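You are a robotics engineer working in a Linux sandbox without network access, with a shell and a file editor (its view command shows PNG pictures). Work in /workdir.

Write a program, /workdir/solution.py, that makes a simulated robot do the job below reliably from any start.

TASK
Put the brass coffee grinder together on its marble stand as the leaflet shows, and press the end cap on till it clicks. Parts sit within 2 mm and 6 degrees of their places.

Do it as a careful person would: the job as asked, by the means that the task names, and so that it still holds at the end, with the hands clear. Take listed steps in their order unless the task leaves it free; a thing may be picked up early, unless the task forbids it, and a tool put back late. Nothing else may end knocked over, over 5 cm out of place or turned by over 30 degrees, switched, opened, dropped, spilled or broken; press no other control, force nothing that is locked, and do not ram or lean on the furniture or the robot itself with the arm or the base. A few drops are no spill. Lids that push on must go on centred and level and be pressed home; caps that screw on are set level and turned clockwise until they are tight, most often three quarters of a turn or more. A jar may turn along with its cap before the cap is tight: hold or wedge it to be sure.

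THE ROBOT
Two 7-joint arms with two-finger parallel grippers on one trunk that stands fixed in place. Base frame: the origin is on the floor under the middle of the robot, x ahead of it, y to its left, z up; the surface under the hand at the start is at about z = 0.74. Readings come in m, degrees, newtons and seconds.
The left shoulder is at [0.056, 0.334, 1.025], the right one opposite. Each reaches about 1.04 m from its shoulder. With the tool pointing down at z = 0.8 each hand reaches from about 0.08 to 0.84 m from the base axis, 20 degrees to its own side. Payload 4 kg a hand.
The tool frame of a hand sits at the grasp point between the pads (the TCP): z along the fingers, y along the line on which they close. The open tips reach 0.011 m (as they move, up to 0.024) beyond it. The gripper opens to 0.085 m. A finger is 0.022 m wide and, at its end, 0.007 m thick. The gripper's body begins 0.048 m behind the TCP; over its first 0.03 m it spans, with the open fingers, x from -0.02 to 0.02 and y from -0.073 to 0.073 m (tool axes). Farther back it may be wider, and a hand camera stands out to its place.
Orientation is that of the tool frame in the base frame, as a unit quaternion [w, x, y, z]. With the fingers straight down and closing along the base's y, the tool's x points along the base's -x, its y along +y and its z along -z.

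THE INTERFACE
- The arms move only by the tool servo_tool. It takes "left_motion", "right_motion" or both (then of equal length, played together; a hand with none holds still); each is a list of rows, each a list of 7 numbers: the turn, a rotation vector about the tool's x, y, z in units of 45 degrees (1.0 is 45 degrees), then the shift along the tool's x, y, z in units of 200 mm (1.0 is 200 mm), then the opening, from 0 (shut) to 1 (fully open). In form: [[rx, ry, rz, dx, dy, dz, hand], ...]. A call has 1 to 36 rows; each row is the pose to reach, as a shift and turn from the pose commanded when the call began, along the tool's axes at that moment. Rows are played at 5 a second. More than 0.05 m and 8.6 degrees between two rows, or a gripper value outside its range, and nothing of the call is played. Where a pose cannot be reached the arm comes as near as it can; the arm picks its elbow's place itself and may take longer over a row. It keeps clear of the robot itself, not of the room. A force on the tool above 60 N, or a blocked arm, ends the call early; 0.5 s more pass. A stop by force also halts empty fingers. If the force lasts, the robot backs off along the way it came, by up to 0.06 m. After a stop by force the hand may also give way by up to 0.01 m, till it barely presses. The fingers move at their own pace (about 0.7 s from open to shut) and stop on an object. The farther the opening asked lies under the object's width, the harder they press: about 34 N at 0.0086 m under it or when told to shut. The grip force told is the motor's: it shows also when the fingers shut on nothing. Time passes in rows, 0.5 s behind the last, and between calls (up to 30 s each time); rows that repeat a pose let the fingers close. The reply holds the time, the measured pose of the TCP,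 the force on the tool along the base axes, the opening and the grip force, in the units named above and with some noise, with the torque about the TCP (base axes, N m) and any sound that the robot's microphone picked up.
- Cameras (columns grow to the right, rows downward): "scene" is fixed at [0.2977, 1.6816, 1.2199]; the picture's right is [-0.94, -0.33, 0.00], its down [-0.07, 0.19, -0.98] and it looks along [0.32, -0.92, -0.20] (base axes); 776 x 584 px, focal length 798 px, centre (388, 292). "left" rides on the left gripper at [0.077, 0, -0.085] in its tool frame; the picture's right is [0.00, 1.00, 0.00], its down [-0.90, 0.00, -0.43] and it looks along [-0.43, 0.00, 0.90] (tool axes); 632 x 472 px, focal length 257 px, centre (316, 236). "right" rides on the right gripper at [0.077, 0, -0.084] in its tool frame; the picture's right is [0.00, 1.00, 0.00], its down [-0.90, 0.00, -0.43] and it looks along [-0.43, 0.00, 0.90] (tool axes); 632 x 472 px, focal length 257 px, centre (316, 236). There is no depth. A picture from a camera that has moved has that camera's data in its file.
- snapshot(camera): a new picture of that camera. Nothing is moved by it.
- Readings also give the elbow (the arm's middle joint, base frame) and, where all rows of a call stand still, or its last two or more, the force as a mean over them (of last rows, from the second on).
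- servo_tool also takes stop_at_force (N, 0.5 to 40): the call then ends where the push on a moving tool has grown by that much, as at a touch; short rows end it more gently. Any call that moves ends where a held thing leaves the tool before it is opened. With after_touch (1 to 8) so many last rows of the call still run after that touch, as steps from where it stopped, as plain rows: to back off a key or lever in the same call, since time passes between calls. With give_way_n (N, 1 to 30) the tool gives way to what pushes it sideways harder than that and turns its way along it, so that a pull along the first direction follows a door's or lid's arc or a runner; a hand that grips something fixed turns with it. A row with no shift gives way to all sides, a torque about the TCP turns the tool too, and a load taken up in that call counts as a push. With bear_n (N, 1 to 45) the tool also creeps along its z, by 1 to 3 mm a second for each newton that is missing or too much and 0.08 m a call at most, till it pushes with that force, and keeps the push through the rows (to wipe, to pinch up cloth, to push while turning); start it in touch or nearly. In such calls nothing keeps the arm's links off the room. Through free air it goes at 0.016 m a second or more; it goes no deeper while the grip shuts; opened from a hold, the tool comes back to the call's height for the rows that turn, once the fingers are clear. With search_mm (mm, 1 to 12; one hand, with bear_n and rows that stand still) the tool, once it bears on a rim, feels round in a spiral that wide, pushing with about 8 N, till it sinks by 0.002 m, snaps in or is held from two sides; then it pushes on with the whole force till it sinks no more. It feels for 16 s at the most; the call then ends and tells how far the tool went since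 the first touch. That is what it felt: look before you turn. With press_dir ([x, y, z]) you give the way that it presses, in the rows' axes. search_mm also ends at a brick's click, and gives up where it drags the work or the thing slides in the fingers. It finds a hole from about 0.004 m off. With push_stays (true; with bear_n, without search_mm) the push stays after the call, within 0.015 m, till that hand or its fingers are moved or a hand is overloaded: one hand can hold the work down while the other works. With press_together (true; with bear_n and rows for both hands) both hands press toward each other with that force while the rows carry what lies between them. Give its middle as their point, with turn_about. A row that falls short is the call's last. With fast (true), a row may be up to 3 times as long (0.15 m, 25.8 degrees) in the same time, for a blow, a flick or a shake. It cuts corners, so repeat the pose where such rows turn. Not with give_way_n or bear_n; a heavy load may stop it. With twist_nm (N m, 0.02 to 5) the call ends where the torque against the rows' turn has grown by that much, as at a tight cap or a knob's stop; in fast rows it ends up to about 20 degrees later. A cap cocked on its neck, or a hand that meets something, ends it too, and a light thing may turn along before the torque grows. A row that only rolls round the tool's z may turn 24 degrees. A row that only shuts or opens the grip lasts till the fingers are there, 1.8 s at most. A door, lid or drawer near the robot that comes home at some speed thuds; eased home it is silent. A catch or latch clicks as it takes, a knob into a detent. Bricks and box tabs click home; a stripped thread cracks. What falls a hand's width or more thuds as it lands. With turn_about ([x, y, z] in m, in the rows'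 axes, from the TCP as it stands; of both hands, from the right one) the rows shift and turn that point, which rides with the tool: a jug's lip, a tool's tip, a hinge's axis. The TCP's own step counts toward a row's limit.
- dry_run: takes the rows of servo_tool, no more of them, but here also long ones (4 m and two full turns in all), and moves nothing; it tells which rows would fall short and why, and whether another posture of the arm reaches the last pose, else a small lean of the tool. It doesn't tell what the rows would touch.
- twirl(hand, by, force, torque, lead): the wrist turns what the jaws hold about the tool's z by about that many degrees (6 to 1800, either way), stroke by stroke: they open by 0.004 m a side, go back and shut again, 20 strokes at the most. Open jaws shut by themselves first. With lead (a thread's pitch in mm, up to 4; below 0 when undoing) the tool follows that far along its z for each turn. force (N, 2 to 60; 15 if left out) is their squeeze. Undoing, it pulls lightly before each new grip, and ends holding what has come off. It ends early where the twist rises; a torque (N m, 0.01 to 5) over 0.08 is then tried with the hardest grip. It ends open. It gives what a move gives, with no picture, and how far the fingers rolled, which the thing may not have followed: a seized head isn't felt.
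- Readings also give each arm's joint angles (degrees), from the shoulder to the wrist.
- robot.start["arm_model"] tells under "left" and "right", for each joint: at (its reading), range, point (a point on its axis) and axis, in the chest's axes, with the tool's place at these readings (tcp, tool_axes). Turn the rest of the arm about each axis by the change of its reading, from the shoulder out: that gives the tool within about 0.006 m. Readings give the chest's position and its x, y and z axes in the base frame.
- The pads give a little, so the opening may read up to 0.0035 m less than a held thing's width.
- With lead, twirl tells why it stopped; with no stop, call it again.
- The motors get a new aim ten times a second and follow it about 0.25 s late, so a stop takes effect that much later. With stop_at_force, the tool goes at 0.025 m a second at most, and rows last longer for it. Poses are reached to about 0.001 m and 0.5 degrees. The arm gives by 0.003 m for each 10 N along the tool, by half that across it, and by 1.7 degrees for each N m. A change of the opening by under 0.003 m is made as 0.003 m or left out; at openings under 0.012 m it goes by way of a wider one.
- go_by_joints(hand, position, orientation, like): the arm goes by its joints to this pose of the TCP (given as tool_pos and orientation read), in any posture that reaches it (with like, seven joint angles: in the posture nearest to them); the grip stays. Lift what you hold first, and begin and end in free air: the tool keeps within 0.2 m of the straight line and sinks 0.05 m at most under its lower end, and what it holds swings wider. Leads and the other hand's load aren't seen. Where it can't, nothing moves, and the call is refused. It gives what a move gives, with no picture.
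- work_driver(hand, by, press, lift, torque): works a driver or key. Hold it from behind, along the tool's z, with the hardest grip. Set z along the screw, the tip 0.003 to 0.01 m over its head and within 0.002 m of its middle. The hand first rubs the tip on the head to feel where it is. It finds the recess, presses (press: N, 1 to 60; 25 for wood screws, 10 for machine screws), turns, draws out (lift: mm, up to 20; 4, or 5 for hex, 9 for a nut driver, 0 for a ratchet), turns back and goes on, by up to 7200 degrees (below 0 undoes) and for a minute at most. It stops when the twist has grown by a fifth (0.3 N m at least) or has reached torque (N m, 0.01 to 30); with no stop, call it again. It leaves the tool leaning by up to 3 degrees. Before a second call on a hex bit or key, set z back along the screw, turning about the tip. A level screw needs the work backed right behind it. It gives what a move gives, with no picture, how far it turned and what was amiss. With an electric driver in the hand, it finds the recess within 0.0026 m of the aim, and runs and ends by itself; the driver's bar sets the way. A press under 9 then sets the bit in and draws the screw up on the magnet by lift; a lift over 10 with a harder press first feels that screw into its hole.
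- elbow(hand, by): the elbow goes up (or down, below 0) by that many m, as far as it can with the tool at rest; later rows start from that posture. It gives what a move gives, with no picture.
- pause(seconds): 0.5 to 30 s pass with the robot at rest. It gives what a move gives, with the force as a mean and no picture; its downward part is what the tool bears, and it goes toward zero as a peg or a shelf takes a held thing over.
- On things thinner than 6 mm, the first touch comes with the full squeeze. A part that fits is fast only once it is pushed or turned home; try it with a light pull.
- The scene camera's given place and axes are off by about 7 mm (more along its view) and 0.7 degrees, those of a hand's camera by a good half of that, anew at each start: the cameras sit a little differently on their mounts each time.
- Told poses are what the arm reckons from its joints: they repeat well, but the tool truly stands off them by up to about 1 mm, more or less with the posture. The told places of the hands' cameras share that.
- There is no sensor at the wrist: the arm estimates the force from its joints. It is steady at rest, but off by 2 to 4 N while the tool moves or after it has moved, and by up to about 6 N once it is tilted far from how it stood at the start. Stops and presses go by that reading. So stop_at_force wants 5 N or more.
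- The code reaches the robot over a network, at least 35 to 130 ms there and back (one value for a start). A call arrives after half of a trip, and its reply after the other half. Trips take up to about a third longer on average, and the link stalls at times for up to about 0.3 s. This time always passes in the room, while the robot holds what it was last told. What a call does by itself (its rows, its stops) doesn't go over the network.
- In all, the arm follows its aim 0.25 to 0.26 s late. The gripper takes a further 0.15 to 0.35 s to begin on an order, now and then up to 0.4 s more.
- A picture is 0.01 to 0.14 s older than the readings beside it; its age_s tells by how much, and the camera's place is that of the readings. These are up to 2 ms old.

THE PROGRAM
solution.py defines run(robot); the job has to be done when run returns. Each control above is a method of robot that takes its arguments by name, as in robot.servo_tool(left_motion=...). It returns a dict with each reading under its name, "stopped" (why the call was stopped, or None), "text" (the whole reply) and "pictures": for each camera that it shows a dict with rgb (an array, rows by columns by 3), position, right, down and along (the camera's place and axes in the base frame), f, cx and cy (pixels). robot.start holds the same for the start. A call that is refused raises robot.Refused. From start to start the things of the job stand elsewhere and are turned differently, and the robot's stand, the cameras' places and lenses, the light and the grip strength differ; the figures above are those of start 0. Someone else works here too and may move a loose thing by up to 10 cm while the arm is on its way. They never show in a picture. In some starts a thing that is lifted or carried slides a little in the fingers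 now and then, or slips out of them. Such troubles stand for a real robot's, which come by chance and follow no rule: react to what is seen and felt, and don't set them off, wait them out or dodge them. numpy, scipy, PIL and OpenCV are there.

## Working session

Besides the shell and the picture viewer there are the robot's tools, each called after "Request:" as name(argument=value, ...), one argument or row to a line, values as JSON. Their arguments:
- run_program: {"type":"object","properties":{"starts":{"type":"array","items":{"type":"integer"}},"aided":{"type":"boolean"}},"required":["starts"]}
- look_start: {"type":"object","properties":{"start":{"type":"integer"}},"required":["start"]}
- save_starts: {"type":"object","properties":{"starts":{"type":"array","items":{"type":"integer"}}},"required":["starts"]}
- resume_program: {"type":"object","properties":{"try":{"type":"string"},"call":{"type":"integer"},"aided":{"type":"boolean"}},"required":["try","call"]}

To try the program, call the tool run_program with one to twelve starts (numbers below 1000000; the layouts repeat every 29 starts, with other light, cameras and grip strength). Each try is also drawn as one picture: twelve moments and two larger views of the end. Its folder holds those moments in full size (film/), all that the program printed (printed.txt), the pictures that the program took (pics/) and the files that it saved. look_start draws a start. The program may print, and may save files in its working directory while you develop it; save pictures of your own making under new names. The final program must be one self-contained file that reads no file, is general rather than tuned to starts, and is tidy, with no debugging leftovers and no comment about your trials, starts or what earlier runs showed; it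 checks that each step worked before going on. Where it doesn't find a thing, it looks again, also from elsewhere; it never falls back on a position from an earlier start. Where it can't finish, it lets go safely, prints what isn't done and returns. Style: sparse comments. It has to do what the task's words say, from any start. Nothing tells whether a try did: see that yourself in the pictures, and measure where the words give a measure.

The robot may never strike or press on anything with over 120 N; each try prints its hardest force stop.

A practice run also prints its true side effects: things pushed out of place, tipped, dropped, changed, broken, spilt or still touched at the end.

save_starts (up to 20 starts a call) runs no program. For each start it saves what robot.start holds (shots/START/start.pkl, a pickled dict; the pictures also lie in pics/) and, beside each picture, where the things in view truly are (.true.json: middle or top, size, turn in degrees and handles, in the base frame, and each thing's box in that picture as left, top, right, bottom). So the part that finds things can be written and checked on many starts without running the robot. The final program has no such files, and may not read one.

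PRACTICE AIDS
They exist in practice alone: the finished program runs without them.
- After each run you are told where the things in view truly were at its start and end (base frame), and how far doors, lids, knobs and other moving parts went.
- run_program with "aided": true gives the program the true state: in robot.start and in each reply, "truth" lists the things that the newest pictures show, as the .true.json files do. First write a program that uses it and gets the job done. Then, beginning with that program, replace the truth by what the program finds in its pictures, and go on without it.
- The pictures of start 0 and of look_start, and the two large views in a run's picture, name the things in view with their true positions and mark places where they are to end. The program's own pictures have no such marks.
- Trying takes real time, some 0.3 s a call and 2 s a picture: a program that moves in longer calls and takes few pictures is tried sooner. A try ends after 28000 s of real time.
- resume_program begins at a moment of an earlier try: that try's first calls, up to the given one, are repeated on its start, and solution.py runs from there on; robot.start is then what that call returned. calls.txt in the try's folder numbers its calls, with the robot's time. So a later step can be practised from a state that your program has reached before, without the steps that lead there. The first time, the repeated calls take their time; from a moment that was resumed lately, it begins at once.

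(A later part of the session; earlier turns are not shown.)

```bash
cd /workdir && sed -n 1,420p src/j_job.py
```

```text
LOW_SLANTS = ((20, 35), (30, 25), (20, 50), (35, 10))
HOVER = 0.007
PROBES = np.vstack([0 * EX, 1.4 * MM * toward(np.array([0, 180, 60, 240, 120, 300]))])


class Gauge(Finder):
    """Measures a held part and its seat, with both cameras where it can."""

    def watches(self, arm, target):
        camera = arm.tool @ arm.mount
        return np.linalg.norm(target - camera.p) < 0.31 and angle(target - camera.p, camera.axis) < 26

    def watchers(self, arm, step):
        return [arm] + [self.other(arm)] * bool(self.watches(self.other(arm), self.mouth(step)))

    def mouth(self, step):
        return self.things[STAND].p + np.mean([entry for _, entry in step.guides]) * EZ

    def watch_seat(self, arm, step, seated, postures):
        """Has the other hand's camera look across the seat, if there is room for it."""
        tool, helper, target = seated @ arm.in_hand.inverse(), self.other(arm), self.mouth(step)
        busy = [(tool + self.clear_height(step) * EZ, step.width, postures[0]), (tool, step.wide, postures[2]),
                (tool + -BACK_OFF * tool.axis, step.wide, postures[3])]
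        across = unit(flat(target - tool.to_world(arm.mount.p)))
        sight = unit(target - helper.tool.to_world(helper.mount.p))
        points = np.vstack([self.hand_points(tool, width) for tool, width, _ in busy])
        if not (self.watches(helper, target) and abs(unit(flat(sight)) @ across) < 0.65 and -0.6 < sight[2] < -0.15
                and self.gap(helper.tool, FULL_OPEN, points) > 0.015 and self.apart(helper, helper.q, postures)):
            self.view_from(helper, target, (0.19, 0.23, 0.28), LOW_SLANTS, across, busy)
        elif helper.opening < FULL_OPEN:
            self.grip(helper, FULL_OPEN)

    def fit_held(self, arm, views, reach):
        """The held part's pose and score; it can have slid, or turned between the pads."""
        part, axes, others, expected = arm.held.part, arm.tool.R, self.occluders(), arm.tool @ arm.in_hand
        pivot = arm.in_hand.to_local(EZ * 0.015)
        free = np.vstack([freedom([2, 0.5, 2], [1, 5], 1, axes), freedom(0, 0, 6 * (part is CRANK), expected.R)])
        shifts, options = grid((reach, 0, reach), 0.6, axes), []
        for degrees in (0, -3, 3, -6, 6, -11, 11, -17, 17)[:5 if reach < 5 else None]:
            turned = moved(expected, np.r_[0, 0, 0, np.radians(degrees) * axes[:, 1]], expected.to_world(pivot))
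            scores = slide(views, [(part, turned)], shifts, others) * (1 - 0.006 * abs(degrees))
            scores *= 1 - 0.03 * np.linalg.norm(shifts, axis=1) / MM
            options.append((scores.max(), turned + shifts[scores.argmax()]))
        pose = fit(views, part, best_of(options)[1], free, others, (2.5, 2, 1.5), pivot, expected)
        return pose, max(support(views, part, pose, others), default=0)

    def measure_hold(self, arm):
        expected, view = arm.tool @ arm.in_hand, self.look(arm)
        pose, score = self.fit_held(arm, [view], reach=8)
        self.note('hold', round(score, 2), (pose.p - expected.p) @ arm.tool.R * 1000, np.degrees(rotvec(pose.R @ expected.R.T)) @ arm.tool.R)
        if score > 0.25:
            arm.in_hand = arm.tool.inverse() @ pose
        return view

    def tell_bearing_side(self, arm, view):
        """A bearing's two sides differ but little; one that has fallen may lie on either."""
        part, shifts, options = arm.held.part, grid((2, 2, 1), 0.5), []
        for side in (Pose(), Pose(part.height * EZ, spin(EX, 180))):
            pose = arm.tool @ arm.in_hand @ side
            pose = pose + shifts[slide([view], [(part, pose)], shifts).argmax()]
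            pose = fit([view], part, pose, freedom(1, 2), reaches=(2, 1.5, 1.5))
            bias = (0.005 if part in self.dropped else 0.06) * (pose.tilt < 90)
            options.append((sum(support([view], part, pose)) + bias, side))
        self.note('side', [round(float(score), 3) for score, _ in options])
        arm.in_hand = arm.in_hand @ best_of(options)[1]

    def register(self, view, level, others):
        """How far from its known place a view shows the assembly near a level, and how clearly."""
        items = [(part, self.things[part]) for part in [STAND] + self.placed if part is not CRANK]
        items = [(part, pose) for part, pose in items if pose.p[2] + part.height > level - 0.07]
        shifts = grid((7, 7, 3), 1)
        scores = slide([view], items, shifts, others) * (1 - shifts ** 2 @ [1, 1, 4] / 0.02 ** 2)
        shifts = shifts[scores.argmax()] + grid((1, 1, 0.7), 0.33)
        scores = slide([view], items, shifts, others, 0.5) * (1 - shifts ** 2 @ [1, 1, 4] / 0.02 ** 2)
        return shifts[scores.argmax()], scores.max()

    def find_mouth(self, view, guide, level, others):
        """Where a view shows the guide's axis at a level; None where it doesn't show the assembly."""
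        shift, score = self.register(view, level, others)
        pose, shifts, slender = self.things[guide] + shift, grid((2, 2, 0), 0.5), guide is SPINDLE
        pivot = (level - self.things[guide].p[2]) * EZ
        scores = slide([view], [(guide, pose)], shifts, others) * (1 - (shifts ** 2).sum(1) / 0.005 ** 2)
        free = freedom([1, 1, 0.1], 0.3 * slender, 5 * slender)
        mouth = fit([view], guide, pose + shifts[scores.argmax()], free, others, (2, 1.5), pivot, pose).to_world(pivot)
        self.note('  mouth', shift * 1000, round(score, 2), (mouth - pose.to_world(pivot)) * 1000)
        return mouth if score > 0.2 else None

    def compare(self, arm, step, guide, entry):
        """Sees where the guide's mouth is and, from that, where the held part is. Returns the seat."""
        level, expected = self.things[STAND].p[2] + entry, arm.tool @ arm.in_hand
        others, seen = self.occluders() + [(step.part, expected)], []
        for watcher in self.watchers(arm, step):
            view = self.look(watcher)
            mouth = self.find_mouth(view, guide, level, others)
            if mouth is not None:
                seen.append((view, mouth))
        if not seen:
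            raise StandMoved(f"the seat of the {step.part.name} is not to be seen")
        mouth = seen[0][1]
        held, score = self.fit_held(arm, [view.shifted(mouth - own) for view, own in seen], reach=4)
        self.note('  held', round(score, 2), (held.p - expected.p) * 1000)
        if score > 0.2:
            arm.in_hand = arm.tool.inverse() @ held
        return mouth + (step.seat - entry) * EZ

    def inspect(self, arm, step):
        """How far a part that is let go is over its seat, tilted and turned; None where it isn't seen."""
        part, others, views = step.part, self.occluders(), []
        seated = self.things[part]
        for watcher in self.watchers(arm, step):
            view = self.look(watcher)
            shift, clearness = self.register(view, seated.p[2], others)
            views += [view.shifted(-shift)] * int(clearness > 0.2)
        shifts, options = grid((0.7, 0.7, 7), 0.7) + 5 * MM * EZ, []
        for yaw in np.arange(-30, 31, 3) if part is CRANK else [0]:
            pose = Pose(seated.p, seated.R @ spin(EZ, yaw) @ spin(EY, 4 * (part is CRANK)))
            scores = slide(views, [(part, pose)], shifts, others) * (1 - 20 * np.abs(shifts[:, 2]))
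            options.append((scores.max(), pose + shifts[scores.argmax()]))
        free = freedom([0.7, 0.7, 3], 3, 4 * (part is CRANK))
        pose = fit(views, part, best_of(options)[1], free, others, (3, 2, 1.5), 0 * EZ)
        score = max(support(views, part, pose, others), default=0)
        self.note('  inspect', len(views), round(score, 2), (pose.p - seated.p) * 1000, round(pose.tilt, 1), round(bearing(pose.R[:, 0]), 1))
        if score > 0.28:
            return pose.p[2] - seated.p[2], pose.tilt, wrap(bearing(pose.R[:, 0]) - bearing(seated.R[:, 0]))
        return None


class Job(Gauge):
    def close_on(self, arm, grip, grasp, pose):
        tool = pose @ grasp
        self.move(arm, tool + -0.022 * tool.axis)
        left = self.feel(arm, tool, force=8, step=0.005)
        if left < 3 * MM:
            self.grip(arm, 0)
        if left >= 3 * MM or abs(arm.width - grip.width + MM) > 3.5 * MM:
            self.note('grasp', left, arm.width)
            self.grip(arm, grip.wide)
            self.move(arm, arm.tool + -BACK_OFF * arm.tool.axis)
            raise Trouble(f"the fingers did not close on the {grip.part.name}")
        arm.held, arm.in_hand = grip, arm.tool.inverse() @ pose
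        arm.in_hand.p[1] -= arm.in_hand.to_world(grip.at + grip.band.mean() * EZ)[1]
        self.forget(grip.part)

    def let_go(self, arm, way=BACK_OFF):
        grip, arm.held = arm.held, None
        self.grip(arm, grip.width + 0.014)
        self.move(arm, arm.tool + -way * arm.tool.axis, step=0.02)

    def fetch(self, step):
        """Picks the part up; returns the hand."""
        for _ in range(5):
            pose = self.locate(step.part)
            plan = self.plan_grasp(step, pose)
            if plan is None:
                self.shove(step.part, pose)
                continue
            arm, grip, grasp, near, posture = plan
            self.note('plan', step.part.name, arm.name, grip is step, round(angle(grasp.axis, -EZ)), posture.round())
            self.tried.append((arm, near.R))
            arm.opening = grip.wide
            self.make_room(arm, near, pose @ grasp, pose @ grasp + 0.04 * EZ)
            self.travel(arm, near, posture)
            seen = self.confirm(step.part, arm)
            if seen and np.linalg.norm(seen.p - pose.p) < 0.008 and angle(seen.axis, pose.axis) < 8:
                if step.part is not CRANK:
                    seen = Pose(seen.p, swing(pose.axis, seen.axis) @ pose.R)
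                self.close_on(arm, grip, grasp, seen)
                self.move(arm, arm.tool + 0.04 * EZ, step=0.015)
                view = self.measure_hold(arm)
                if step.part in (BLACK, COPPER):
                    self.tell_bearing_side(arm, view)
                return arm
        raise Trouble(f"the {step.part.name} is never where it was last seen")

    def shove(self, part, pose):
        try:
            arm, path, posture = self.shoving(part, pose)
            self.note('shove', part.name, arm.name, (path[2].p - path[1].p) * 1000, round(angle(path[0].axis, -EZ)))
            seen = self.approach(arm, part, path, posture)
            if seen and self.feel(arm, path[1] + flat(seen.p - pose.p), step=0.005) < 3 * MM:
                self.feel(arm, path[2] + flat(seen.p - pose.p), force=10, step=0.005)
                self.last_seen[part] = seen.p + (path[2].p - path[1].p)
            self.move(arm, arm.tool + -BACK_OFF * arm.tool.axis)
        finally:
            self.forget(part)

    def approach(self, arm, shape, path, posture):
        """Goes to the start of a path and shuts the fingers; returns the thing's pose if it is still there."""
        arm.opening, pose = FULL_OPEN, self.things[shape]
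        self.make_room(arm, *path)
        self.travel(arm, path[0], posture)
        seen = self.confirm(shape, arm)
        self.grip(arm, 0)
        return seen if seen and np.linalg.norm(seen.p - pose.p) < 0.008 else None

    def hand_over(self, giver, step):
        """Passes the part to the other hand in a grasp that will do for the seat; returns that hand, or None."""
        way, taker = self.passing(step, self.takeovers(step), giver, giver.held, giver.in_hand), self.other(giver)
        if way is None:
            return None
        _, grasp, pose, giving, taking = way
        self.note('handover', giver.name, round(angle(grasp.axis, -EZ)), giving.round(), taking.round())
        taker.opening = step.wide
        self.travel(giver, pose @ giver.in_hand.inverse(), giving)
        self.measure_hold(giver)
        self.travel(taker, pose @ (grasp + -2 * BACK_OFF * grasp.axis), taking)
        self.move(taker, giver.tool @ giver.in_hand @ (grasp + -0.04 * grasp.axis))
        self.check_hold(giver)
        pose, score = self.fit_held(giver, [self.look(taker)], reach=4)
        self.note('offered', round(score, 2), (pose.p - (giver.tool @ giver.in_hand).p) * 1000)
        self.close_on(taker, step, grasp, pose if score > 0.25 else giver.tool @ giver.in_hand)
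        self.let_go(giver, 2 * BACK_OFF)
        self.check_hold(taker)
        self.measure_hold(taker)
        return taker

    def put_down(self, arm):
        grip = arm.held
        way = self.resting(self.free_spots(grip, arm.tool.p)[:60:6], arm, grip, arm.in_hand)
        if way is None:
            raise Trouble(f"there is no place to put the {grip.part.name} down")
        _, pose, postures = way
        self.make_room(arm, pose @ arm.in_hand.inverse())
        self.travel(arm, (pose + 0.04 * EZ) @ arm.in_hand.inverse(), postures[0])
        self.measure_hold(arm)
        self.feel(arm, pose @ arm.in_hand.inverse())
        self.remember(grip.part, arm.tool @ arm.in_hand)
        self.dropped.add(grip.part)
        self.let_go(arm)

    def height(self, arm):
        """How far the held part's foot is over the stand's."""
        return (arm.tool @ arm.in_hand).p[2] - self.things[STAND].p[2]

    def push(self, arm, depth):
        """Pushes straight down, ever harder, till the tool has sunk so far or something clicks; then eases off."""
        start, aim = arm.tool.p, arm.tool.p
        for _ in range(32):
            if self.clicked or arm.tool.p[2] < start[2] - depth or arm.force[2] > 50:
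                break
            shift = 0.7 * flat(start - arm.tool.p) - 2 * MM * EZ
            aim = aim + shift
            if self.servo(arm, arm.rows([arm.tool + shift], 0.01, 2))["stopped"]:
                aim = arm.tool.p
                break
            self.note('   push', (arm.tool.p - start) * 1000, arm.force)
        self.servo(arm, arm.rows([arm.tool + (arm.tool.p - aim)], 0.004, 2))
        self.note('   eased', (arm.tool.p - start) * 1000, arm.force)
        self.check_hold(arm)

    def holding(self, arm, seated, height):
        """The tool pose that has the part in line with its seat, at a height over the stand's foot."""
        return (seated + (height - arm.held.seat) * EZ) @ arm.in_hand.inverse()

    def align(self, arm, seated, guide, entry):
        """Hovers over the guide's mouth until the part is in line with it; returns the seated pose."""
        for look in range(3):
            seated = Pose(self.compare(arm, arm.held, guide, entry), seated.R)
            held, goal = arm.tool @ arm.in_hand, self.holding(arm, seated, entry + 0.004)
            self.note('align', guide.name, (held.p - seated.p - (entry - arm.held.seat) * EZ) * 1000, round(held.tilt, 1))
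            if look and np.linalg.norm(flat(held.p - seated.p)) < 0.6 * MM and held.tilt < 1.5:
                break
            self.move(arm, goal)
            if np.linalg.norm(flat(goal.p - arm.tool.p)) > 0.35 * MM:
                self.move(arm, goal)
            self.note('  moved', (arm.tool.p - goal.p) * 1000)
        return seated

    def enter(self, arm, tries, entry):
        """Dips the part at one seated pose after another till it goes in; returns that pose, or None."""
        for k, seated in enumerate(tries):
            if k:
                self.move(arm, arm.tool + 0.003 * EZ)
                self.move(arm, self.holding(arm, seated, entry + 0.003))
            goal = self.holding(arm, seated, max(entry - 0.0045, arm.held.seat + arm.held.drop))
            self.feel(arm, goal, step=0.002)
            self.note('entered', k, round((self.height(arm) - entry) * 1000, 1), (arm.tool.p - goal.p) * 1000)
            if self.height(arm) < entry - 2.2 * MM:
                return seated
        return None

    def lower(self, arm, step, seated):
        """Brings the part down from guide to guide, as far as it goes; returns the seated pose."""
        self.clicked, home = False, step.seat + step.drop
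        for guide, entry in step.guides:
            if self.height(arm) > entry:
                if self.feel(arm, self.holding(arm, seated, entry + HOVER), step=0.005) > 3 * MM:
                    return seated
                aligned = self.align(arm, seated, guide, entry)
                seated = self.enter(arm, [aligned + probe for probe in PROBES], entry)
                if seated is None:
                    return aligned
        if step.part is CRANK:
            turned = [Pose(seated.p, seated.R @ spin(EZ, yaw)) for yaw in (0, 16, -16, 32, -32, 45)]
            self.enter(arm, turned, SQUARE)
        self.feel(arm, self.holding(arm, seated, home), step=0.002)
        self.note('lowered', round((self.height(arm) - step.seat) * 1000, 1), arm.force)
        if step.part is CAP or self.height(arm) > home + 1.5 * MM:
            self.push(arm, self.height(arm) - home + (2.5 if step.part is CAP else 1) * MM)
            self.note('pushed', round((self.height(arm) - step.seat) * 1000, 1), arm.force)
        return seated

    def insert(self, arm, step):
        way = arm.held is step and self.seating(arm, step, arm.in_hand)
        if not way:
            taker = self.hand_over(arm, step)
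            way, arm = taker and self.seating(taker, step, taker.in_hand), taker or arm
        if not way:
            return self.put_down(arm)
        _, seated, postures = way
        seated, clear = seated + -step.drop * EZ, self.clear_height(step)
        self.watch_seat(arm, step, seated, postures)
        self.make_room(arm, *[(seated + rise * EZ) @ arm.in_hand.inverse() for rise in (0, clear / 2)])
        self.travel(arm, (seated + (clear + 0.012) * EZ) @ arm.in_hand.inverse(), postures[0])
        self.measure_hold(arm)
        self.move(arm, (seated + (clear + 0.005) * EZ) @ arm.in_hand.inverse())
        try:
            self.settle(arm, step, seated)
        except Trouble:
            self.move(arm, arm.tool + max(0, step.seat + clear + 0.012 - self.height(arm)) * EZ, step=0.01)
            raise

    def settle(self, arm, step, seated):
        """Sets the part on its seat and lets go; where it stays high, lifts it a little and tries again."""
        for attempt in range(4):
            seated = self.lower(arm, step, seated)
            if self.height(arm) < step.seat + step.drop + (4 if step.part is CAP else 1.8) * MM:
                grasp, released = arm.in_hand.inverse(), arm.tool @ arm.in_hand
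                self.remember(step.part, Pose(self.seat(step).p, seated.R))
                self.let_go(arm)
                high, tilt, _ = self.inspect(arm, step) or (0, 0, 0)
                if step.part is CAP or (high < 2.5 * MM and tilt < 8) or attempt > 1:
                    self.placed.append(step.part)
                    if step.part in (CRANK, CAP):
                        self.aim_crank(arm)
                    return
                self.close_on(arm, step, grasp, Pose(seated.p + high * EZ, released.R))
            above = [entry for _, entry in step.guides if entry > self.height(arm) - 0.004]
            self.move(arm, arm.tool + (min(above, default=self.height(arm)) + HOVER - self.height(arm)) * EZ, step=0.01)
            self.measure_hold(arm)
        raise Trouble(f"the {step.part.name} does not go down on its seat")

    def aim_crank(self, arm):
        """Where the crank points amiss, leads its knob round between loose fingers."""
        knob, loose = SPARE_GRIPS[CRANK], 0.003
        for _ in range(4):
            _, _, yaw = self.inspect(arm, CRANK_STEP) or (0, 0, 0)
            if abs(yaw) < 2.5:
                return
            seated = self.things[CRANK]
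            poses = [Pose(seated.p, spin(EZ, t) @ seated.R) for t in np.linspace(yaw, -np.sign(yaw), 4)]
            grasps = [Pose(knob.at + 0.012 * EZ - fingertip(knob.width) * R[:, 2], R)
                      for R in (leaning(heading, lean) for heading in (0, 180) for lean in (0, 25, 50))]
            paths = [[poses[0] @ (grasp + -BACK_OFF * grasp.axis)] + [pose @ grasp for pose in poses] for grasp in grasps]
            arm, path, posture = self.easiest(paths, knob.wide, self.obstacles(CRANK))
            self.note('aim', arm.name, yaw, round(angle(path[0].axis, -EZ)))
            arm.opening = knob.wide
            self.make_room(arm, *path)
            self.travel(arm, path[0], posture)
            if self.feel(arm, path[1], step=0.005) < 3 * MM:
                self.grip(arm, knob.width + loose)
                self.move(arm, *path[2:], step=0.003)
                self.grip(arm, knob.wide)
            self.move(arm, arm.tool + -BACK_OFF * arm.tool.axis, step=0.02)
        print("The crank may still point amiss.")

    def press_cap(self):
        """Presses on the cap with shut fingertips."""
        top = self.things[CAP].to_world((CAP.height + fingertip(0)) * EZ)
        paths = [[Pose(top + rise * EZ, leaning(heading, 0)) for rise in (0.04, 0.015)] for heading in HEADINGS]
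        arm, path, posture = self.easiest(paths, 0, self.obstacles())
        arm.opening = 0
        self.make_room(arm, *path)
        self.travel(arm, path[0], posture)
        self.feel(arm, Pose(top, path[0].R))
        self.push(arm, arm.tool.p[2] - top[2] + 2.5 * MM)
        self.move(arm, path[0])

    def fit_part(self, step):
        self.tried = []
        for attempt in range(12):
            try:
                self.level_stand()
                arm = next((a for a in self.arms if a.held), None)
                if arm and attempt % 3 == 2:
                    self.put_down(arm)
                else:
                    self.insert(arm or self.fetch(step), step)
            except Trouble as trouble:
                print("Trying again:", trouble)
                if isinstance(trouble, StandMoved):
                    self.forget(STAND)
            if step.part in self.placed:
                return
        raise Trouble(f"the {step.part.name} could not be fitted")

    def level_stand(self):
        """Draws a stand that rests on the board's edge wholly onto the board, or off it, by its recess."""
        for attempt in range(5):
            stand = self.locate(STAND)
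            depth, outward = self.board_edge(stand.p)
            if self.placed or (stand.tilt < 2 and not -STAND.radius + MM < depth < 0.012):
                for arm in self.arms:
                    arm.middle = stand.p[1]
                return self.remember(STAND, Pose([*stand.p[:2], self.ground(stand.p)]))
            for arm in self.arms:
                if arm.held:
                    self.put_down(arm)
            ends = [stand.p + (depth - goal) * outward for goal in (0.015, -STAND.radius - 0.005 - 0.002 * attempt)]
            points = self.obstacles(STAND, BOARD)[:, :2]
            costs = [np.linalg.norm(end - stand.p) + (np.linalg.norm(points - end[:2], axis=1).min() < 0.066)
                     for end in ends]
            self.note('drag', stand.p * 1000, stand.tilt, depth, costs)
            self.drag_stand(stand, ends[int(np.argmin(costs))])
        raise Trouble("the stand does not stand level")

    def drag_stand(self, stand, end):
        way, tip = unit(flat(end - stand.p)), fingertip(0)
        first = stand.to_world(0.019 * EZ)
        last = np.r_[end[:2], self.ground(end) + (0.019 if self.ground(end) > TABLE else 0.024)] + 0.0165 * way
```

```bash
cd /workdir && sed -n 420,480p src/j_job.py; cat src/h_plan.py; cat src/d_parts.py
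```

```text
        last = np.r_[end[:2], self.ground(end) + (0.019 if self.ground(end) > TABLE else 0.024)] + 0.0165 * way
        tools = [Pose(first - tip * R[:, 2], R) for R in (leaning(h, lean) for lean in (0, 10) for h in HEADINGS)]
        paths = [[tool + 0.06 * EZ, tool, tool + (last - first)] for tool in tools]
        self.forget(STAND)  # it goes along, so it is not in the way
        arm, path, posture = self.easiest(paths, 0, self.obstacles())
        self.remember(STAND, stand)
        seen = self.approach(arm, STAND, path, posture)
        if seen and self.feel(arm, path[1] + (seen.p - stand.p), step=0.005) < 3 * MM:
            aim = arm.tool.p
            for _ in range(4):
                aim = aim + (path[2].p - arm.tool.p)
                left = self.feel(arm, path[2], force=20)
                self.note('dragged', left, arm.force)
                if left < 1.5 * MM or np.linalg.norm(aim - arm.tool.p) > 0.02:
                    break
            self.move(arm, arm.tool + (arm.tool.p - aim) + -0.005 * way)
            self.remember(STAND, Pose(np.r_[end[:2], self.ground(end)]))
        if seen:
            self.move(arm, arm.tool + 0.07 * EZ)
            self.grip(arm, FULL_OPEN)
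            self.confirm(STAND, arm)

    def work(self):
        self.survey()
        for step in STEPS:
            self.fit_part(step)
        for _ in range(2):
            if not self.clicked:
                self.press_cap()
        if not self.clicked:
            raise Trouble("the end cap has not clicked")

    def withdraw(self, arm):
        """Puts down what the hand holds, on a free spot or else right below, and takes the hand clear."""
        with contextlib.suppress(Trouble):
            if arm.held:
                self.put_down(arm)
        with contextlib.suppress(Trouble):
            if arm.held:
                self.feel(arm, arm.tool + (TABLE - arm.tool.p[2]) * EZ)
                self.let_go(arm)
        with contextlib.suppress(Trouble):
            arm.opening = 0 if arm.held else FULL_OPEN
            self.park(arm)


def run(robot):
    job = Job(robot)
    try:
        job.work()
    except Trouble as trouble:
        missing = [step.part.name for step in STEPS if step.part not in job.placed]
        print(f"Not finished: {trouble}. Parts not fitted: {', '.join(missing) or 'none'}.")
    finally:
        for arm in job.arms:
            job.withdraw(arm)
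LEANS = (0, 15, 30, 45, 60, 75, 90, 105, 120, 135, 150, 165, 180, -15, -30, -45, -60, -75, -90, -120, -150)
RESTING_TILTS = (0, 15, 30, 45, 90, 180)
BACK_OFF, SHOVE = 0.065, 0.055
ALOFT = Pose([0.52, 0, 1.1])


def pad_places(grip, lean):
    """Places (ahead of the axis, up it) for the tips' middle, with the worth and the depth of each grip."""
    low, high = grip.band
    ups = np.arange(low - 0.008, high + 0.0081, max(0.5 * MM, (high - low) / 16))
    places = np.array(list(itertools.product(np.arange(-14, 14.1, 1) * MM, ups)))
    R = leaning(0, lean)[[0, 2]]
    touch = np.stack([0 * places[:, :1] + np.zeros(16), np.linspace(low, high, 16) + 0 * places[:, :1]], -1)
    across, along = np.moveaxis((touch - places[:, None]) @ R[:, [0, 2]], -1, 0)
    margin = np.minimum(0.011 - np.abs(across), np.minimum(-along, 0.035 + along))
    worth = np.minimum(1, np.clip(margin / 0.004, 0, 1).mean(1) * (high - low) / min(high - low, 0.018))
    worth += 0.2 * ramp(margin.max(1), 0, 0.009) - 0.5 * np.abs(places[:, 1] - low) - np.abs(across.mean(1))
    order = np.argsort(-worth)[:(margin.max(1) > 1.2 * MM).sum()]
    return places[order], worth[order], places[order, 1] - 0.011 * abs(np.sin(np.radians(lean)))


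class Planner(Rig):
    """Chooses grasps, and the poses in which a held part is put down."""

    def grasps(self, grip, pose, to_seat):
        """Tool poses in the part's frame that keep the hand off the surface, with costs and keys to their kind."""
        centres, halves = hand_boxes(grip.width)
        halves[4:] += 3 * MM
        corners = (centres[:, None] + halves[:, None] * CORNERS).reshape(-1, 3) - fingertip(grip.width) * EZ
        out = []
        for lean in LEANS:
            places, worth, lowest = pad_places(grip, lean)
            if to_seat:
                places, worth, lowest = (values[lowest >= grip.lowest] for values in (places, worth, lowest))
            for heading in HEADINGS:
                R = leaning(heading, lean)
                if (pose.R @ R)[2, 2] > -0.2:
                    continue
                tips = grip.at + places[:, :1] * toward(heading) + places[:, 1:] * EZ
                hand = corners @ (pose.R @ R).T
                hand = pose.to_world(tips)[:, None] + hand[hand[:, 2] < hand[:, 2].min() + 0.013]
                over_arm = grip.part is CRANK and abs(R[0, 1]) > 0.3
                free = np.flatnonzero(((hand[..., 2] - self.floor(hand)).min(1) > -0.2 * MM)
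                                      & (lowest > (4.5 * MM if over_arm else -1)))
                if len(free):
                    k = free[0]
                    cost = 3 * (1.2 - worth[k]) + (abs(lean - grip.lean) / 45 + (lean < 0) if to_seat else 0)
                    key = lean, tuple(places[k].round(4)), heading % grip.period if grip.period else 0
                    out.append((cost, Pose(tips[k] - fingertip(grip.width) * R[:, 2], R), key))
        return out

    def surroundings(self, part, pose):
        """Points on the other things, without those of the surface that the part rests on."""
        points = self.obstacles(part)
        return points[points[:, 2] > pose.to_world(part.hull)[:, 2].min() + 2.5 * MM]

    def can_take(self, grip, pose, grasp, points):
        tool, own = pose @ grasp, grasp.to_local(grip.part.hull)
        centres, halves = hand_boxes(grip.width)
        if box_gap(own, centres[4:], halves[4:]) < 3 * MM or box_gap(own, centres[:4], halves[:4]) < -0.6 * MM:
            return False
        if self.gap(tool, grip.width, points) < 2.5 * MM:
            return False
        points = np.vstack([points, pose.to_world(grip.part.hull)])
        return all(self.gap(tool + -back * tool.axis, grip.wide, points) > 2.5 * MM + back / 8
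                   for back in np.linspace(0, BACK_OFF, 4))

    def choose_grasp(self, grip, pose, destination):
        """The best hand, grasp and posture for which destination(arm, grip, part in hand) finds a way."""
        grasps = self.grasps(grip, pose, destination == self.seating)
        if not grasps:
            return None
        tools, options = [pose @ grasp for _, grasp, _ in grasps], []
        for arm in self.arms:
            postures, strain = arm.solve(tools)
            for earlier in [R for hand, R in self.tried if hand is arm]:
                strain += [np.trace(earlier.T @ tool.R) > 2.7 for tool in tools]
            options += [(strain[k] + grasps[k][0], k, arm, postures[k]) for k in np.flatnonzero(np.isfinite(strain))]
        points, takeable, ways, best, least = self.surroundings(grip.part, pose), {}, {}, None, np.inf
        for cost, k, arm, posture in sorted(options, key=lambda option: option[0]):
            if cost + 0.2 > least:
                break
            _, grasp, key = grasps[k]
            if k not in takeable:
                takeable[k] = self.can_take(grip, pose, grasp, points)
            if not takeable[k]:
                continue
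            if (arm, key) not in ways:
                ways[arm, key] = destination(arm, grip, grasp.inverse())
            way = ways[arm, key]
            if way and cost + way[0] < least:
                near = tools[k] + -BACK_OFF * tools[k].axis
                postures = arm.chain.follow(posture, [near, tools[k] + 0.04 * EZ])
                if postures:
                    best, least = (arm, grip, grasp, near, postures[0]), cost + way[0]
        return best

    def plan_grasp(self, step, pose):
        """A grasp that will do for the seat; else one to hand the part over with, or to lay it elsewhere."""
        plan = self.choose_grasp(step, pose, self.seating)
        if plan is None:
            passing = functools.partial(self.passing, step, self.takeovers(step))
            plan = self.choose_grasp(SPARE_GRIPS.get(step.part, step), pose, passing)
        if plan is None:
            plan = self.choose_grasp(step, pose, functools.partial(self.resting, self.free_spots(step, pose.p)[:24:8]))
        return plan

    def easiest(self, paths, width, points, extra=0.0, margin=0.005):
        """Of several paths of the tool, the one that is easiest to follow: the arm, the path and its first posture."""
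        options = []
        for arm in self.arms if paths else []:
            postures, costs = arm.solve([path[0] for path in paths])
            options += [option for option in zip(costs + extra, [arm] * len(paths), paths, postures)
                        if np.isfinite(option[0])]
        for _, arm, path, posture in sorted(options, key=lambda option: option[0]):
            sweep = [a.blend(b, t) for a, b in zip(path, path[1:]) for t in (0, 0.33, 0.67, 1)]
            if all(self.gap(tool, width, points) > margin for tool in sweep) and arm.chain.follow(posture, path):
                return arm, path, posture
        raise Trouble("neither hand can get there")

    def shoving(self, part, pose):
        """A way for shut fingers to push a part to where it has more room."""
        hull, middle = pose.to_world(part.hull), pose.to_world(part.middle)
        points, paths, costs = self.surroundings(part, pose), [], []
        tree, tip = cKDTree(points), np.r_[middle[:2], hull[:, 2].min() + 2 * MM]
        for heading in HEADINGS:
            way = toward(heading)
            room = [tree.query(hull[::3] + length * way)[0].min() for length in np.linspace(0, SHOVE, 6)]
            if min(room) < min(room[0] - 1.5 * MM, 4 * MM):
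                continue
            for across, lean in itertools.product(range(0, 360, 45), (0, 25, 50)):
                R = leaning(heading + across, lean)
                tool = Pose(tip + 0.011 * abs(R[2, 0]) * EZ - fingertip(0) * R[:, 2], R)
                back = next((back for back in np.arange(0.012, 0.1, 0.003)
                             if box_gap((tool + -back * way).to_local(hull[::3]), *hand_boxes(0)) > 4 * MM), 0.1)
                first, last = tool + -back * way, tool + (SHOVE + 4 * MM - back) * way
                paths.append([first + -BACK_OFF * tool.axis, first, last, last + -BACK_OFF * tool.axis])
                costs.append(2 * (across % 90 > 0) - 100 * min(room[-1], 0.04) + 10 * abs((middle + SHOVE * way)[0] - 0.58))
        return self.easiest(paths, 0, points, np.array(costs), 1.5 * MM)

    def seat(self, step):
        return self.things[STAND] + step.seat * EZ

    def clear_height(self, step):
        """How far over its seat a part's foot is clear of all that stands on the stand."""
        top = TIP[1] * MM if SPINDLE in self.placed else step.guides[0][1]
        return top + 0.012 - step.seat

    def lowering(self, arm, grip, in_hand, parts, rise, points, extra=0.0):
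        """Of the part's poses, the easiest that the hand can come down to and leave: cost, pose, postures."""
        tools = [part @ in_hand.inverse() for part in parts]
        postures, costs = arm.solve([tool + rise * EZ for tool in tools])
        costs = costs + extra + arm.solve(tools)[1] / 2
        for k in np.argsort(costs)[:np.isfinite(costs).sum()]:
            tool, loose = tools[k], grip.width + 0.014
            left = np.vstack([points, parts[k].to_world(grip.part.hull)])
            if (all(self.gap(tool + h * EZ, grip.width, points) > -0.4 * MM for h in np.linspace(0, rise, 7))
                    and self.gap(tool, loose, points) > 2 * MM
                    and all(self.gap(tool + -b * tool.axis, loose, left) > 2 * MM for b in (0.02, 0.04, BACK_OFF))):
                path = arm.chain.follow(postures[k], [tool + rise / 2 * EZ, tool, tool + -BACK_OFF * tool.axis])
                if path:
                    return costs[k], parts[k], [postures[k]] + path
        return None

    def seating(self, arm, step, in_hand):
        """A way to bring the held part down on its seat. The crank is to point to the right."""
        seat = self.seat(step) + step.drop * EZ
        if step.period:
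            yaws = -90 + np.arange(0, 360, step.period)
        else:
            yaws = HEADINGS - bearing(np.cross(EZ, in_hand.R[1]))
        parts = [Pose(seat.p, spin(EZ, yaw)) for yaw in yaws]
        return self.lowering(arm, step, in_hand, parts, self.clear_height(step) + 0.012, self.obstacles(step.part))

    def takeovers(self, step):
        """The grasps of a part in the air that would do for its seat, with cost and hand, the best first."""
        ways, out = {}, []
        for (cost, grasp, key), arm in itertools.product(self.grasps(step, ALOFT, True), self.arms):
            if (arm, key) not in ways:
                ways[arm, key] = self.seating(arm, step, grasp.inverse())
            if ways[arm, key]:
                out.append((cost + ways[arm, key][0], arm, grasp))
        return sorted(out, key=lambda option: option[0])

    def passing(self, step, takeovers, giver, grip, in_hand):
        """A way to hand the part over: cost, the taker's grasp, the part's pose and both postures."""
        held, taker = in_hand.inverse(), self.other(giver)
        points = np.vstack([self.hand_points(ALOFT @ held, width) for width in (grip.width, grip.wide)])
        options = ((cost, grasp) for cost, arm, grasp in takeovers if arm is taker
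                   and angle(grasp.axis, held.axis) > 105 and self.can_take(step, ALOFT, grasp, points))
        for cost, grasp in itertools.islice(options, 6):
            level = swing(grasp.axis - held.axis, giver.side * EY)
            parts = [Pose(ALOFT.p - R @ step.part.middle, R) for R in spin(EY, HEADINGS) @ level]
            (giving, strain), (taking, more) = giver.solve([part @ held for part in parts]), taker.solve(
                [part @ (grasp + -2 * BACK_OFF * grasp.axis) for part in parts])
            for k in np.argsort(strain + more)[:np.isfinite(strain + more).sum()]:
                if (taker.chain.follow(taking[k], [parts[k] @ grasp])
                        and giver.chain.follow(giving[k], [parts[k] @ (held + -2 * BACK_OFF * held.axis)])):
                    return (cost + strain[k] + more[k]) / 4, grasp, parts[k], giving[k], taking[k]
        return None

    def free_spots(self, grip, near):
        """Level places with room for the hand, the nearest first."""
        spots = np.array([[x, y, 0] for x in np.arange(0.44, 0.76, 0.02) for y in np.arange(-0.44, 0.45, 0.02)])
        spots[:, 2] = self.ground(spots)
        reach = grip.part.reach + 0.015
        level = np.all([self.floor(spots + reach * toward(h)) == spots[:, 2] for h in range(0, 360, 45)], 0)
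        points = self.obstacles(grip.part, BOARD)[::5, :2]
        room = np.array([np.linalg.norm(points - spot[:2], axis=1).min() for spot in spots])
        cost = np.linalg.norm(flat(spots - near), axis=1) + 6 * np.maximum(0, 0.11 - room) + abs(spots[:, 0] - 0.58)
        usable = level & (room > reach + 0.01)
        return spots[usable][np.argsort(cost[usable])]

    def resting(self, spots, arm, grip, in_hand):
        """A way to put the held part down on a free spot, as nearly upright as the hand allows."""
        closing, points = unit(flat(in_hand.R[1])), self.obstacles(grip.part)
        for k, tilt in enumerate((94,) if grip.part is SPINDLE else RESTING_TILTS):
            for spot in spots:
                parts = []
                for R in spin(closing, [tilt, -tilt] if tilt % 180 else [tilt]):
                    rise = (0.5 * MM - (grip.part.hull @ R[2]).min()) * EZ
                    if (R @ in_hand.R.T)[2, 2] < -0.15:
                        parts += [Pose(spot + rise - flat(S @ grip.part.middle), S) for S in spin(EZ, HEADINGS) @ R]
                way = parts and self.lowering(arm, grip, in_hand, parts, 0.04, points, 1.8 * k)
                if way:
                    return way
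        return None
WALL = 22.65


def bearing_solids(bore):
    rim = Lathe([(16, 0), (18.2, 0), (19.2, 1), (19.2, 6), (WALL, 6), (WALL, 12), (19.2, 12), (19.2, 15.2),
                 (18.4, 16), (16, 16)])
    return rim, Lathe([(bore, 0), (7.5, 0), (7.5, 16), (bore + 1.4, 16), (bore, 14.6)])


STAND = Shape("marble stand", Lathe(
    [(0, 0), (62, 0), (62, 27), (59.5, 30), (25.3, 30), (23.4, 28), (23.4, 12), (0, 12)]), paint=dict(white=1))
CUP = Shape("cup", Lathe(
    [(0, 0), (21, 0), (WALL, 2.5), (WALL, 50), (20, 50), (20, 3), (0, 3)], painted=[(WALL, 23.5), (WALL, 44.5)]),
    paint=dict(gold=0.8, blue=1.2), mark=(dict(blue=0.4), 35, 15))
BLACK = Shape("black bearing", *bearing_solids(3.6), paint=dict(dark=1.4))
SPINDLE = Shape("spindle", Lathe([(0, 0), (1.8, 0), (3, 1.2), (3, 14), (13, 14), (6, 34), (4, 35), (0, 35)]), Lathe(
    [(0, 35), (4, 35), (4, 126), (2.5, 126), (2.5, 147.2), (1.8, 148), (0, 148)]),
    Block((-2.8, -2.8, 126), (2.8, 2.8, 138.5)), paint=dict(grey=1.5, dark=0.4))
RING = Shape("burr ring", Lathe(
    [(20, 0), (WALL, 0), (WALL, 18), (18.8, 18), (18.8, 24), (14.5, 24), (10.5, 18), (14.5, 3.5), (20, 3.5)]),
    paint=dict(grey=0.9, dark=0.8))
BARREL = Shape("barrel", Lathe([(20, 0), (WALL, 0), (WALL, 62), (20, 62)]),
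               paint=dict(gold=0.9, blue=-2), mark=(dict(light=0.4), 27, 35))
COPPER = Shape("copper bearing", *bearing_solids(4.6), paint=dict(copper=1.2))
LID = Shape("lid", Lathe(
    [(20, 0), (WALL, 0), (WALL, 4.5), (20.4, 10.6), (14.9, 15.5), (8, 19.2), (8, 21), (4.5, 21), (4.5, 15),
     (20, 6)]), paint=dict(gold=1, blue=-2))
COLLAR = Shape("red collar", Lathe([(5.7, 0), (9.2, 0), (9.2, 8), (5.7, 8), (4.5, 6.8), (4.5, 1.2)]),
               paint=dict(red=1.2))
CRANK = Shape("crank", Lathe([(3.1, 0), (8.9, 0), (8.9, 12), (3.1, 12)]), Block((7, -5, 0.5), (72, 5, 3)),
              Lathe([(0, 3), (5, 3), (8, 9.6), (8, 24.2), (4.5, 29), (0, 29)], at=(65, 0, 0)),
              paint=dict(gold=0.9), tip=dict(dark=0.8))
CAP = Shape("end cap", Lathe([(2.6, 0), (7.6, 0), (7.6, 13), (3.8, 18), (0, 18), (0, 10), (2.6, 10)]),
            paint=dict(dark=1.5))
ORDER = [STAND, CUP, BLACK, SPINDLE, RING, BARREL, COPPER, LID, COLLAR, CRANK, CAP]
BOARD = Shape("board", Block((-165, -415, 0), (165, 415, 12)))
HOLDER = Shape("holder", Lathe([(3.5, 0), (16, 0), (16, 15), (3.5, 15)]))
HOLDER_ON_BOARD = Pose([-0.015, -0.16, BOARD.height])
TABLE = 0.74
FULL_OPEN = 0.085


class Grip:
    """A place to hold a part by, in mm: its width over a band of heights, on an axis at x.

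    period: after how many degrees the part looks the same; 0 for a round one.
    """

    def __init__(self, part, width, band, x=0, period=0):
        self.part, self.period = part, period
        self.width, self.band, self.at = width * MM, np.array(band) * MM, x * MM * EX
        self.wide = min(FULL_OPEN, self.width + 0.026)


class Step(Grip):
    """How a part is held on its way and where it goes. Seats and entries count from the stand's foot.

    lowest: how far down the part the pads may reach; guides: what it slides on or into, each with the
    height at which its foot enters; drop: how far over its seat it is let go; lean: the best for the hand.
    """

    def __init__(self, part, width, band, lowest, seat, guides, drop=0.5, period=0, lean=30):
        super().__init__(part, width, band, period=period)
        self.lowest, self.seat, self.drop, self.lean = lowest * MM, seat * MM, drop * MM, lean
        self.guides = [(guide, entry * MM) for guide, entry in guides]


TIP, SQUARE = (SPINDLE, 206), 194 * MM
STEPS = [
    Step(CUP, 46, (24, 50), 20, 12, [(STAND, 30)]),
    Step(BLACK, 46, (6, 12), 4.5, 56, [(CUP, 62)], drop=2),
    Step(SPINDLE, 8, (70, 110), 60, 58, [(BLACK, 72)], period=90, lean=45),
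    Step(RING, 46, (0, 18), 1.5, 68, [(BLACK, 72)]),
    Step(BARREL, 46, (20, 58), 10, 86, [(RING, 92)], lean=45),
    Step(COPPER, 46, (6, 12), 4.5, 142, [TIP, (BARREL, 148)], drop=2),
    Step(LID, 46, (0, 4.5), -0.1, 154, [TIP, (COPPER, 158)], lean=0),
    Step(COLLAR, 18.6, (0, 8), 1, 175, [TIP]),
    Step(CRANK, 18, (0, 12), 1, 184, [TIP], period=360),
    Step(CAP, 15.6, (0, 13), 5.5, 197, [TIP], drop=0, lean=0)]
CRANK_STEP = STEPS[-2]
SPARE_GRIPS = {SPINDLE: Grip(SPINDLE, 8, (38, 58)), CRANK: Grip(CRANK, 16, (10, 24), x=65, period=360)}

# Straight edges of one open finger and the palm, in the tool frame
FINGER_EDGES = np.array([
    [[-11, 42.5, 7.5], [-11, 42.5, -25.5]], [[6.6, 42.5, 11], [-4.6, 42.5, 11]],
    [[9.47, 42.83, 9.25], [9.72, 49.45, 9.03]], [[11, 48.75, 5.8], [11, 48.88, -25.2]],
    [[11, 43.7, 6.3], [11, 43.7, -25.3]], [[11, 44.7, -26.45], [11, 48.9, -26.5]],
    [[16.66, 28.71, -49.53], [17.2, 19.45, -60.34]], [[17.05, 37.7, -57.06], [16.96, 30.33, -65.72]],
    [[10.11, 8.02, -48.29], [10.19, 14.97, -48.32]], [[10.3, 0.6, -50.29], [10.13, 5.81, -48.84]],
    [[11.84, 73.19, -42.65], [11.91, 71.8, -53.08]]]) * MM
MOUNT = Pose([0.0768, 0, -0.0845], spin(EY, -25.46) @ spin(EZ, 90))


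def fingertip(width):
    """How far the pads reach beyond the TCP at this opening."""
    return np.sqrt(0.0572 ** 2 - (width / 2 - 0.005) ** 2) - 0.0322


def hand_boxes(width):
    """The hand as boxes in the tool frame (centres, half sizes); the first two are the pads."""
    y, z = width / 2 / MM, fingertip(width) / MM
    finger = [(-11, 11, y, y + 7, z - 37.5, z), (-8, 8, y + 7, y + 13, z - 38, z - 4),
              (-19.5, 19.5, y + 1, y + 16, z - 52, z - 37), (-14, 14, y + 10, y + 32, z - 60, z - 38),
              (-19.5, 19.5, 0.5 * y + 3, 0.7 * y + 42, -92, z - 52)]
    boxes = [b for x0, x1, y0, y1, z0, z1 in finger for b in ((x0, x1, y0, y1, z0, z1), (x0, x1, -y1, -y0, z0, z1))]
    boxes += [(-11, 11, -30, 30, -70, -48), (-19.5, 19.5, -40, 40, -100, -66), (-38, 38, -38, 38, -200, -100),
              (-45, 45, -45, 45, -330, -200), (-53, -30, -18, 18, -119, -83), (30, 76, -46, 46, -166, -140),
              (30, 70, -5, 5, -124, -100), (66, 97, -12, 12, -113, -82)]
    boxes = np.array(boxes).reshape(-1, 3, 2) * MM
    return boxes.mean(2), (boxes[..., 1] - boxes[..., 0]) / 2
```

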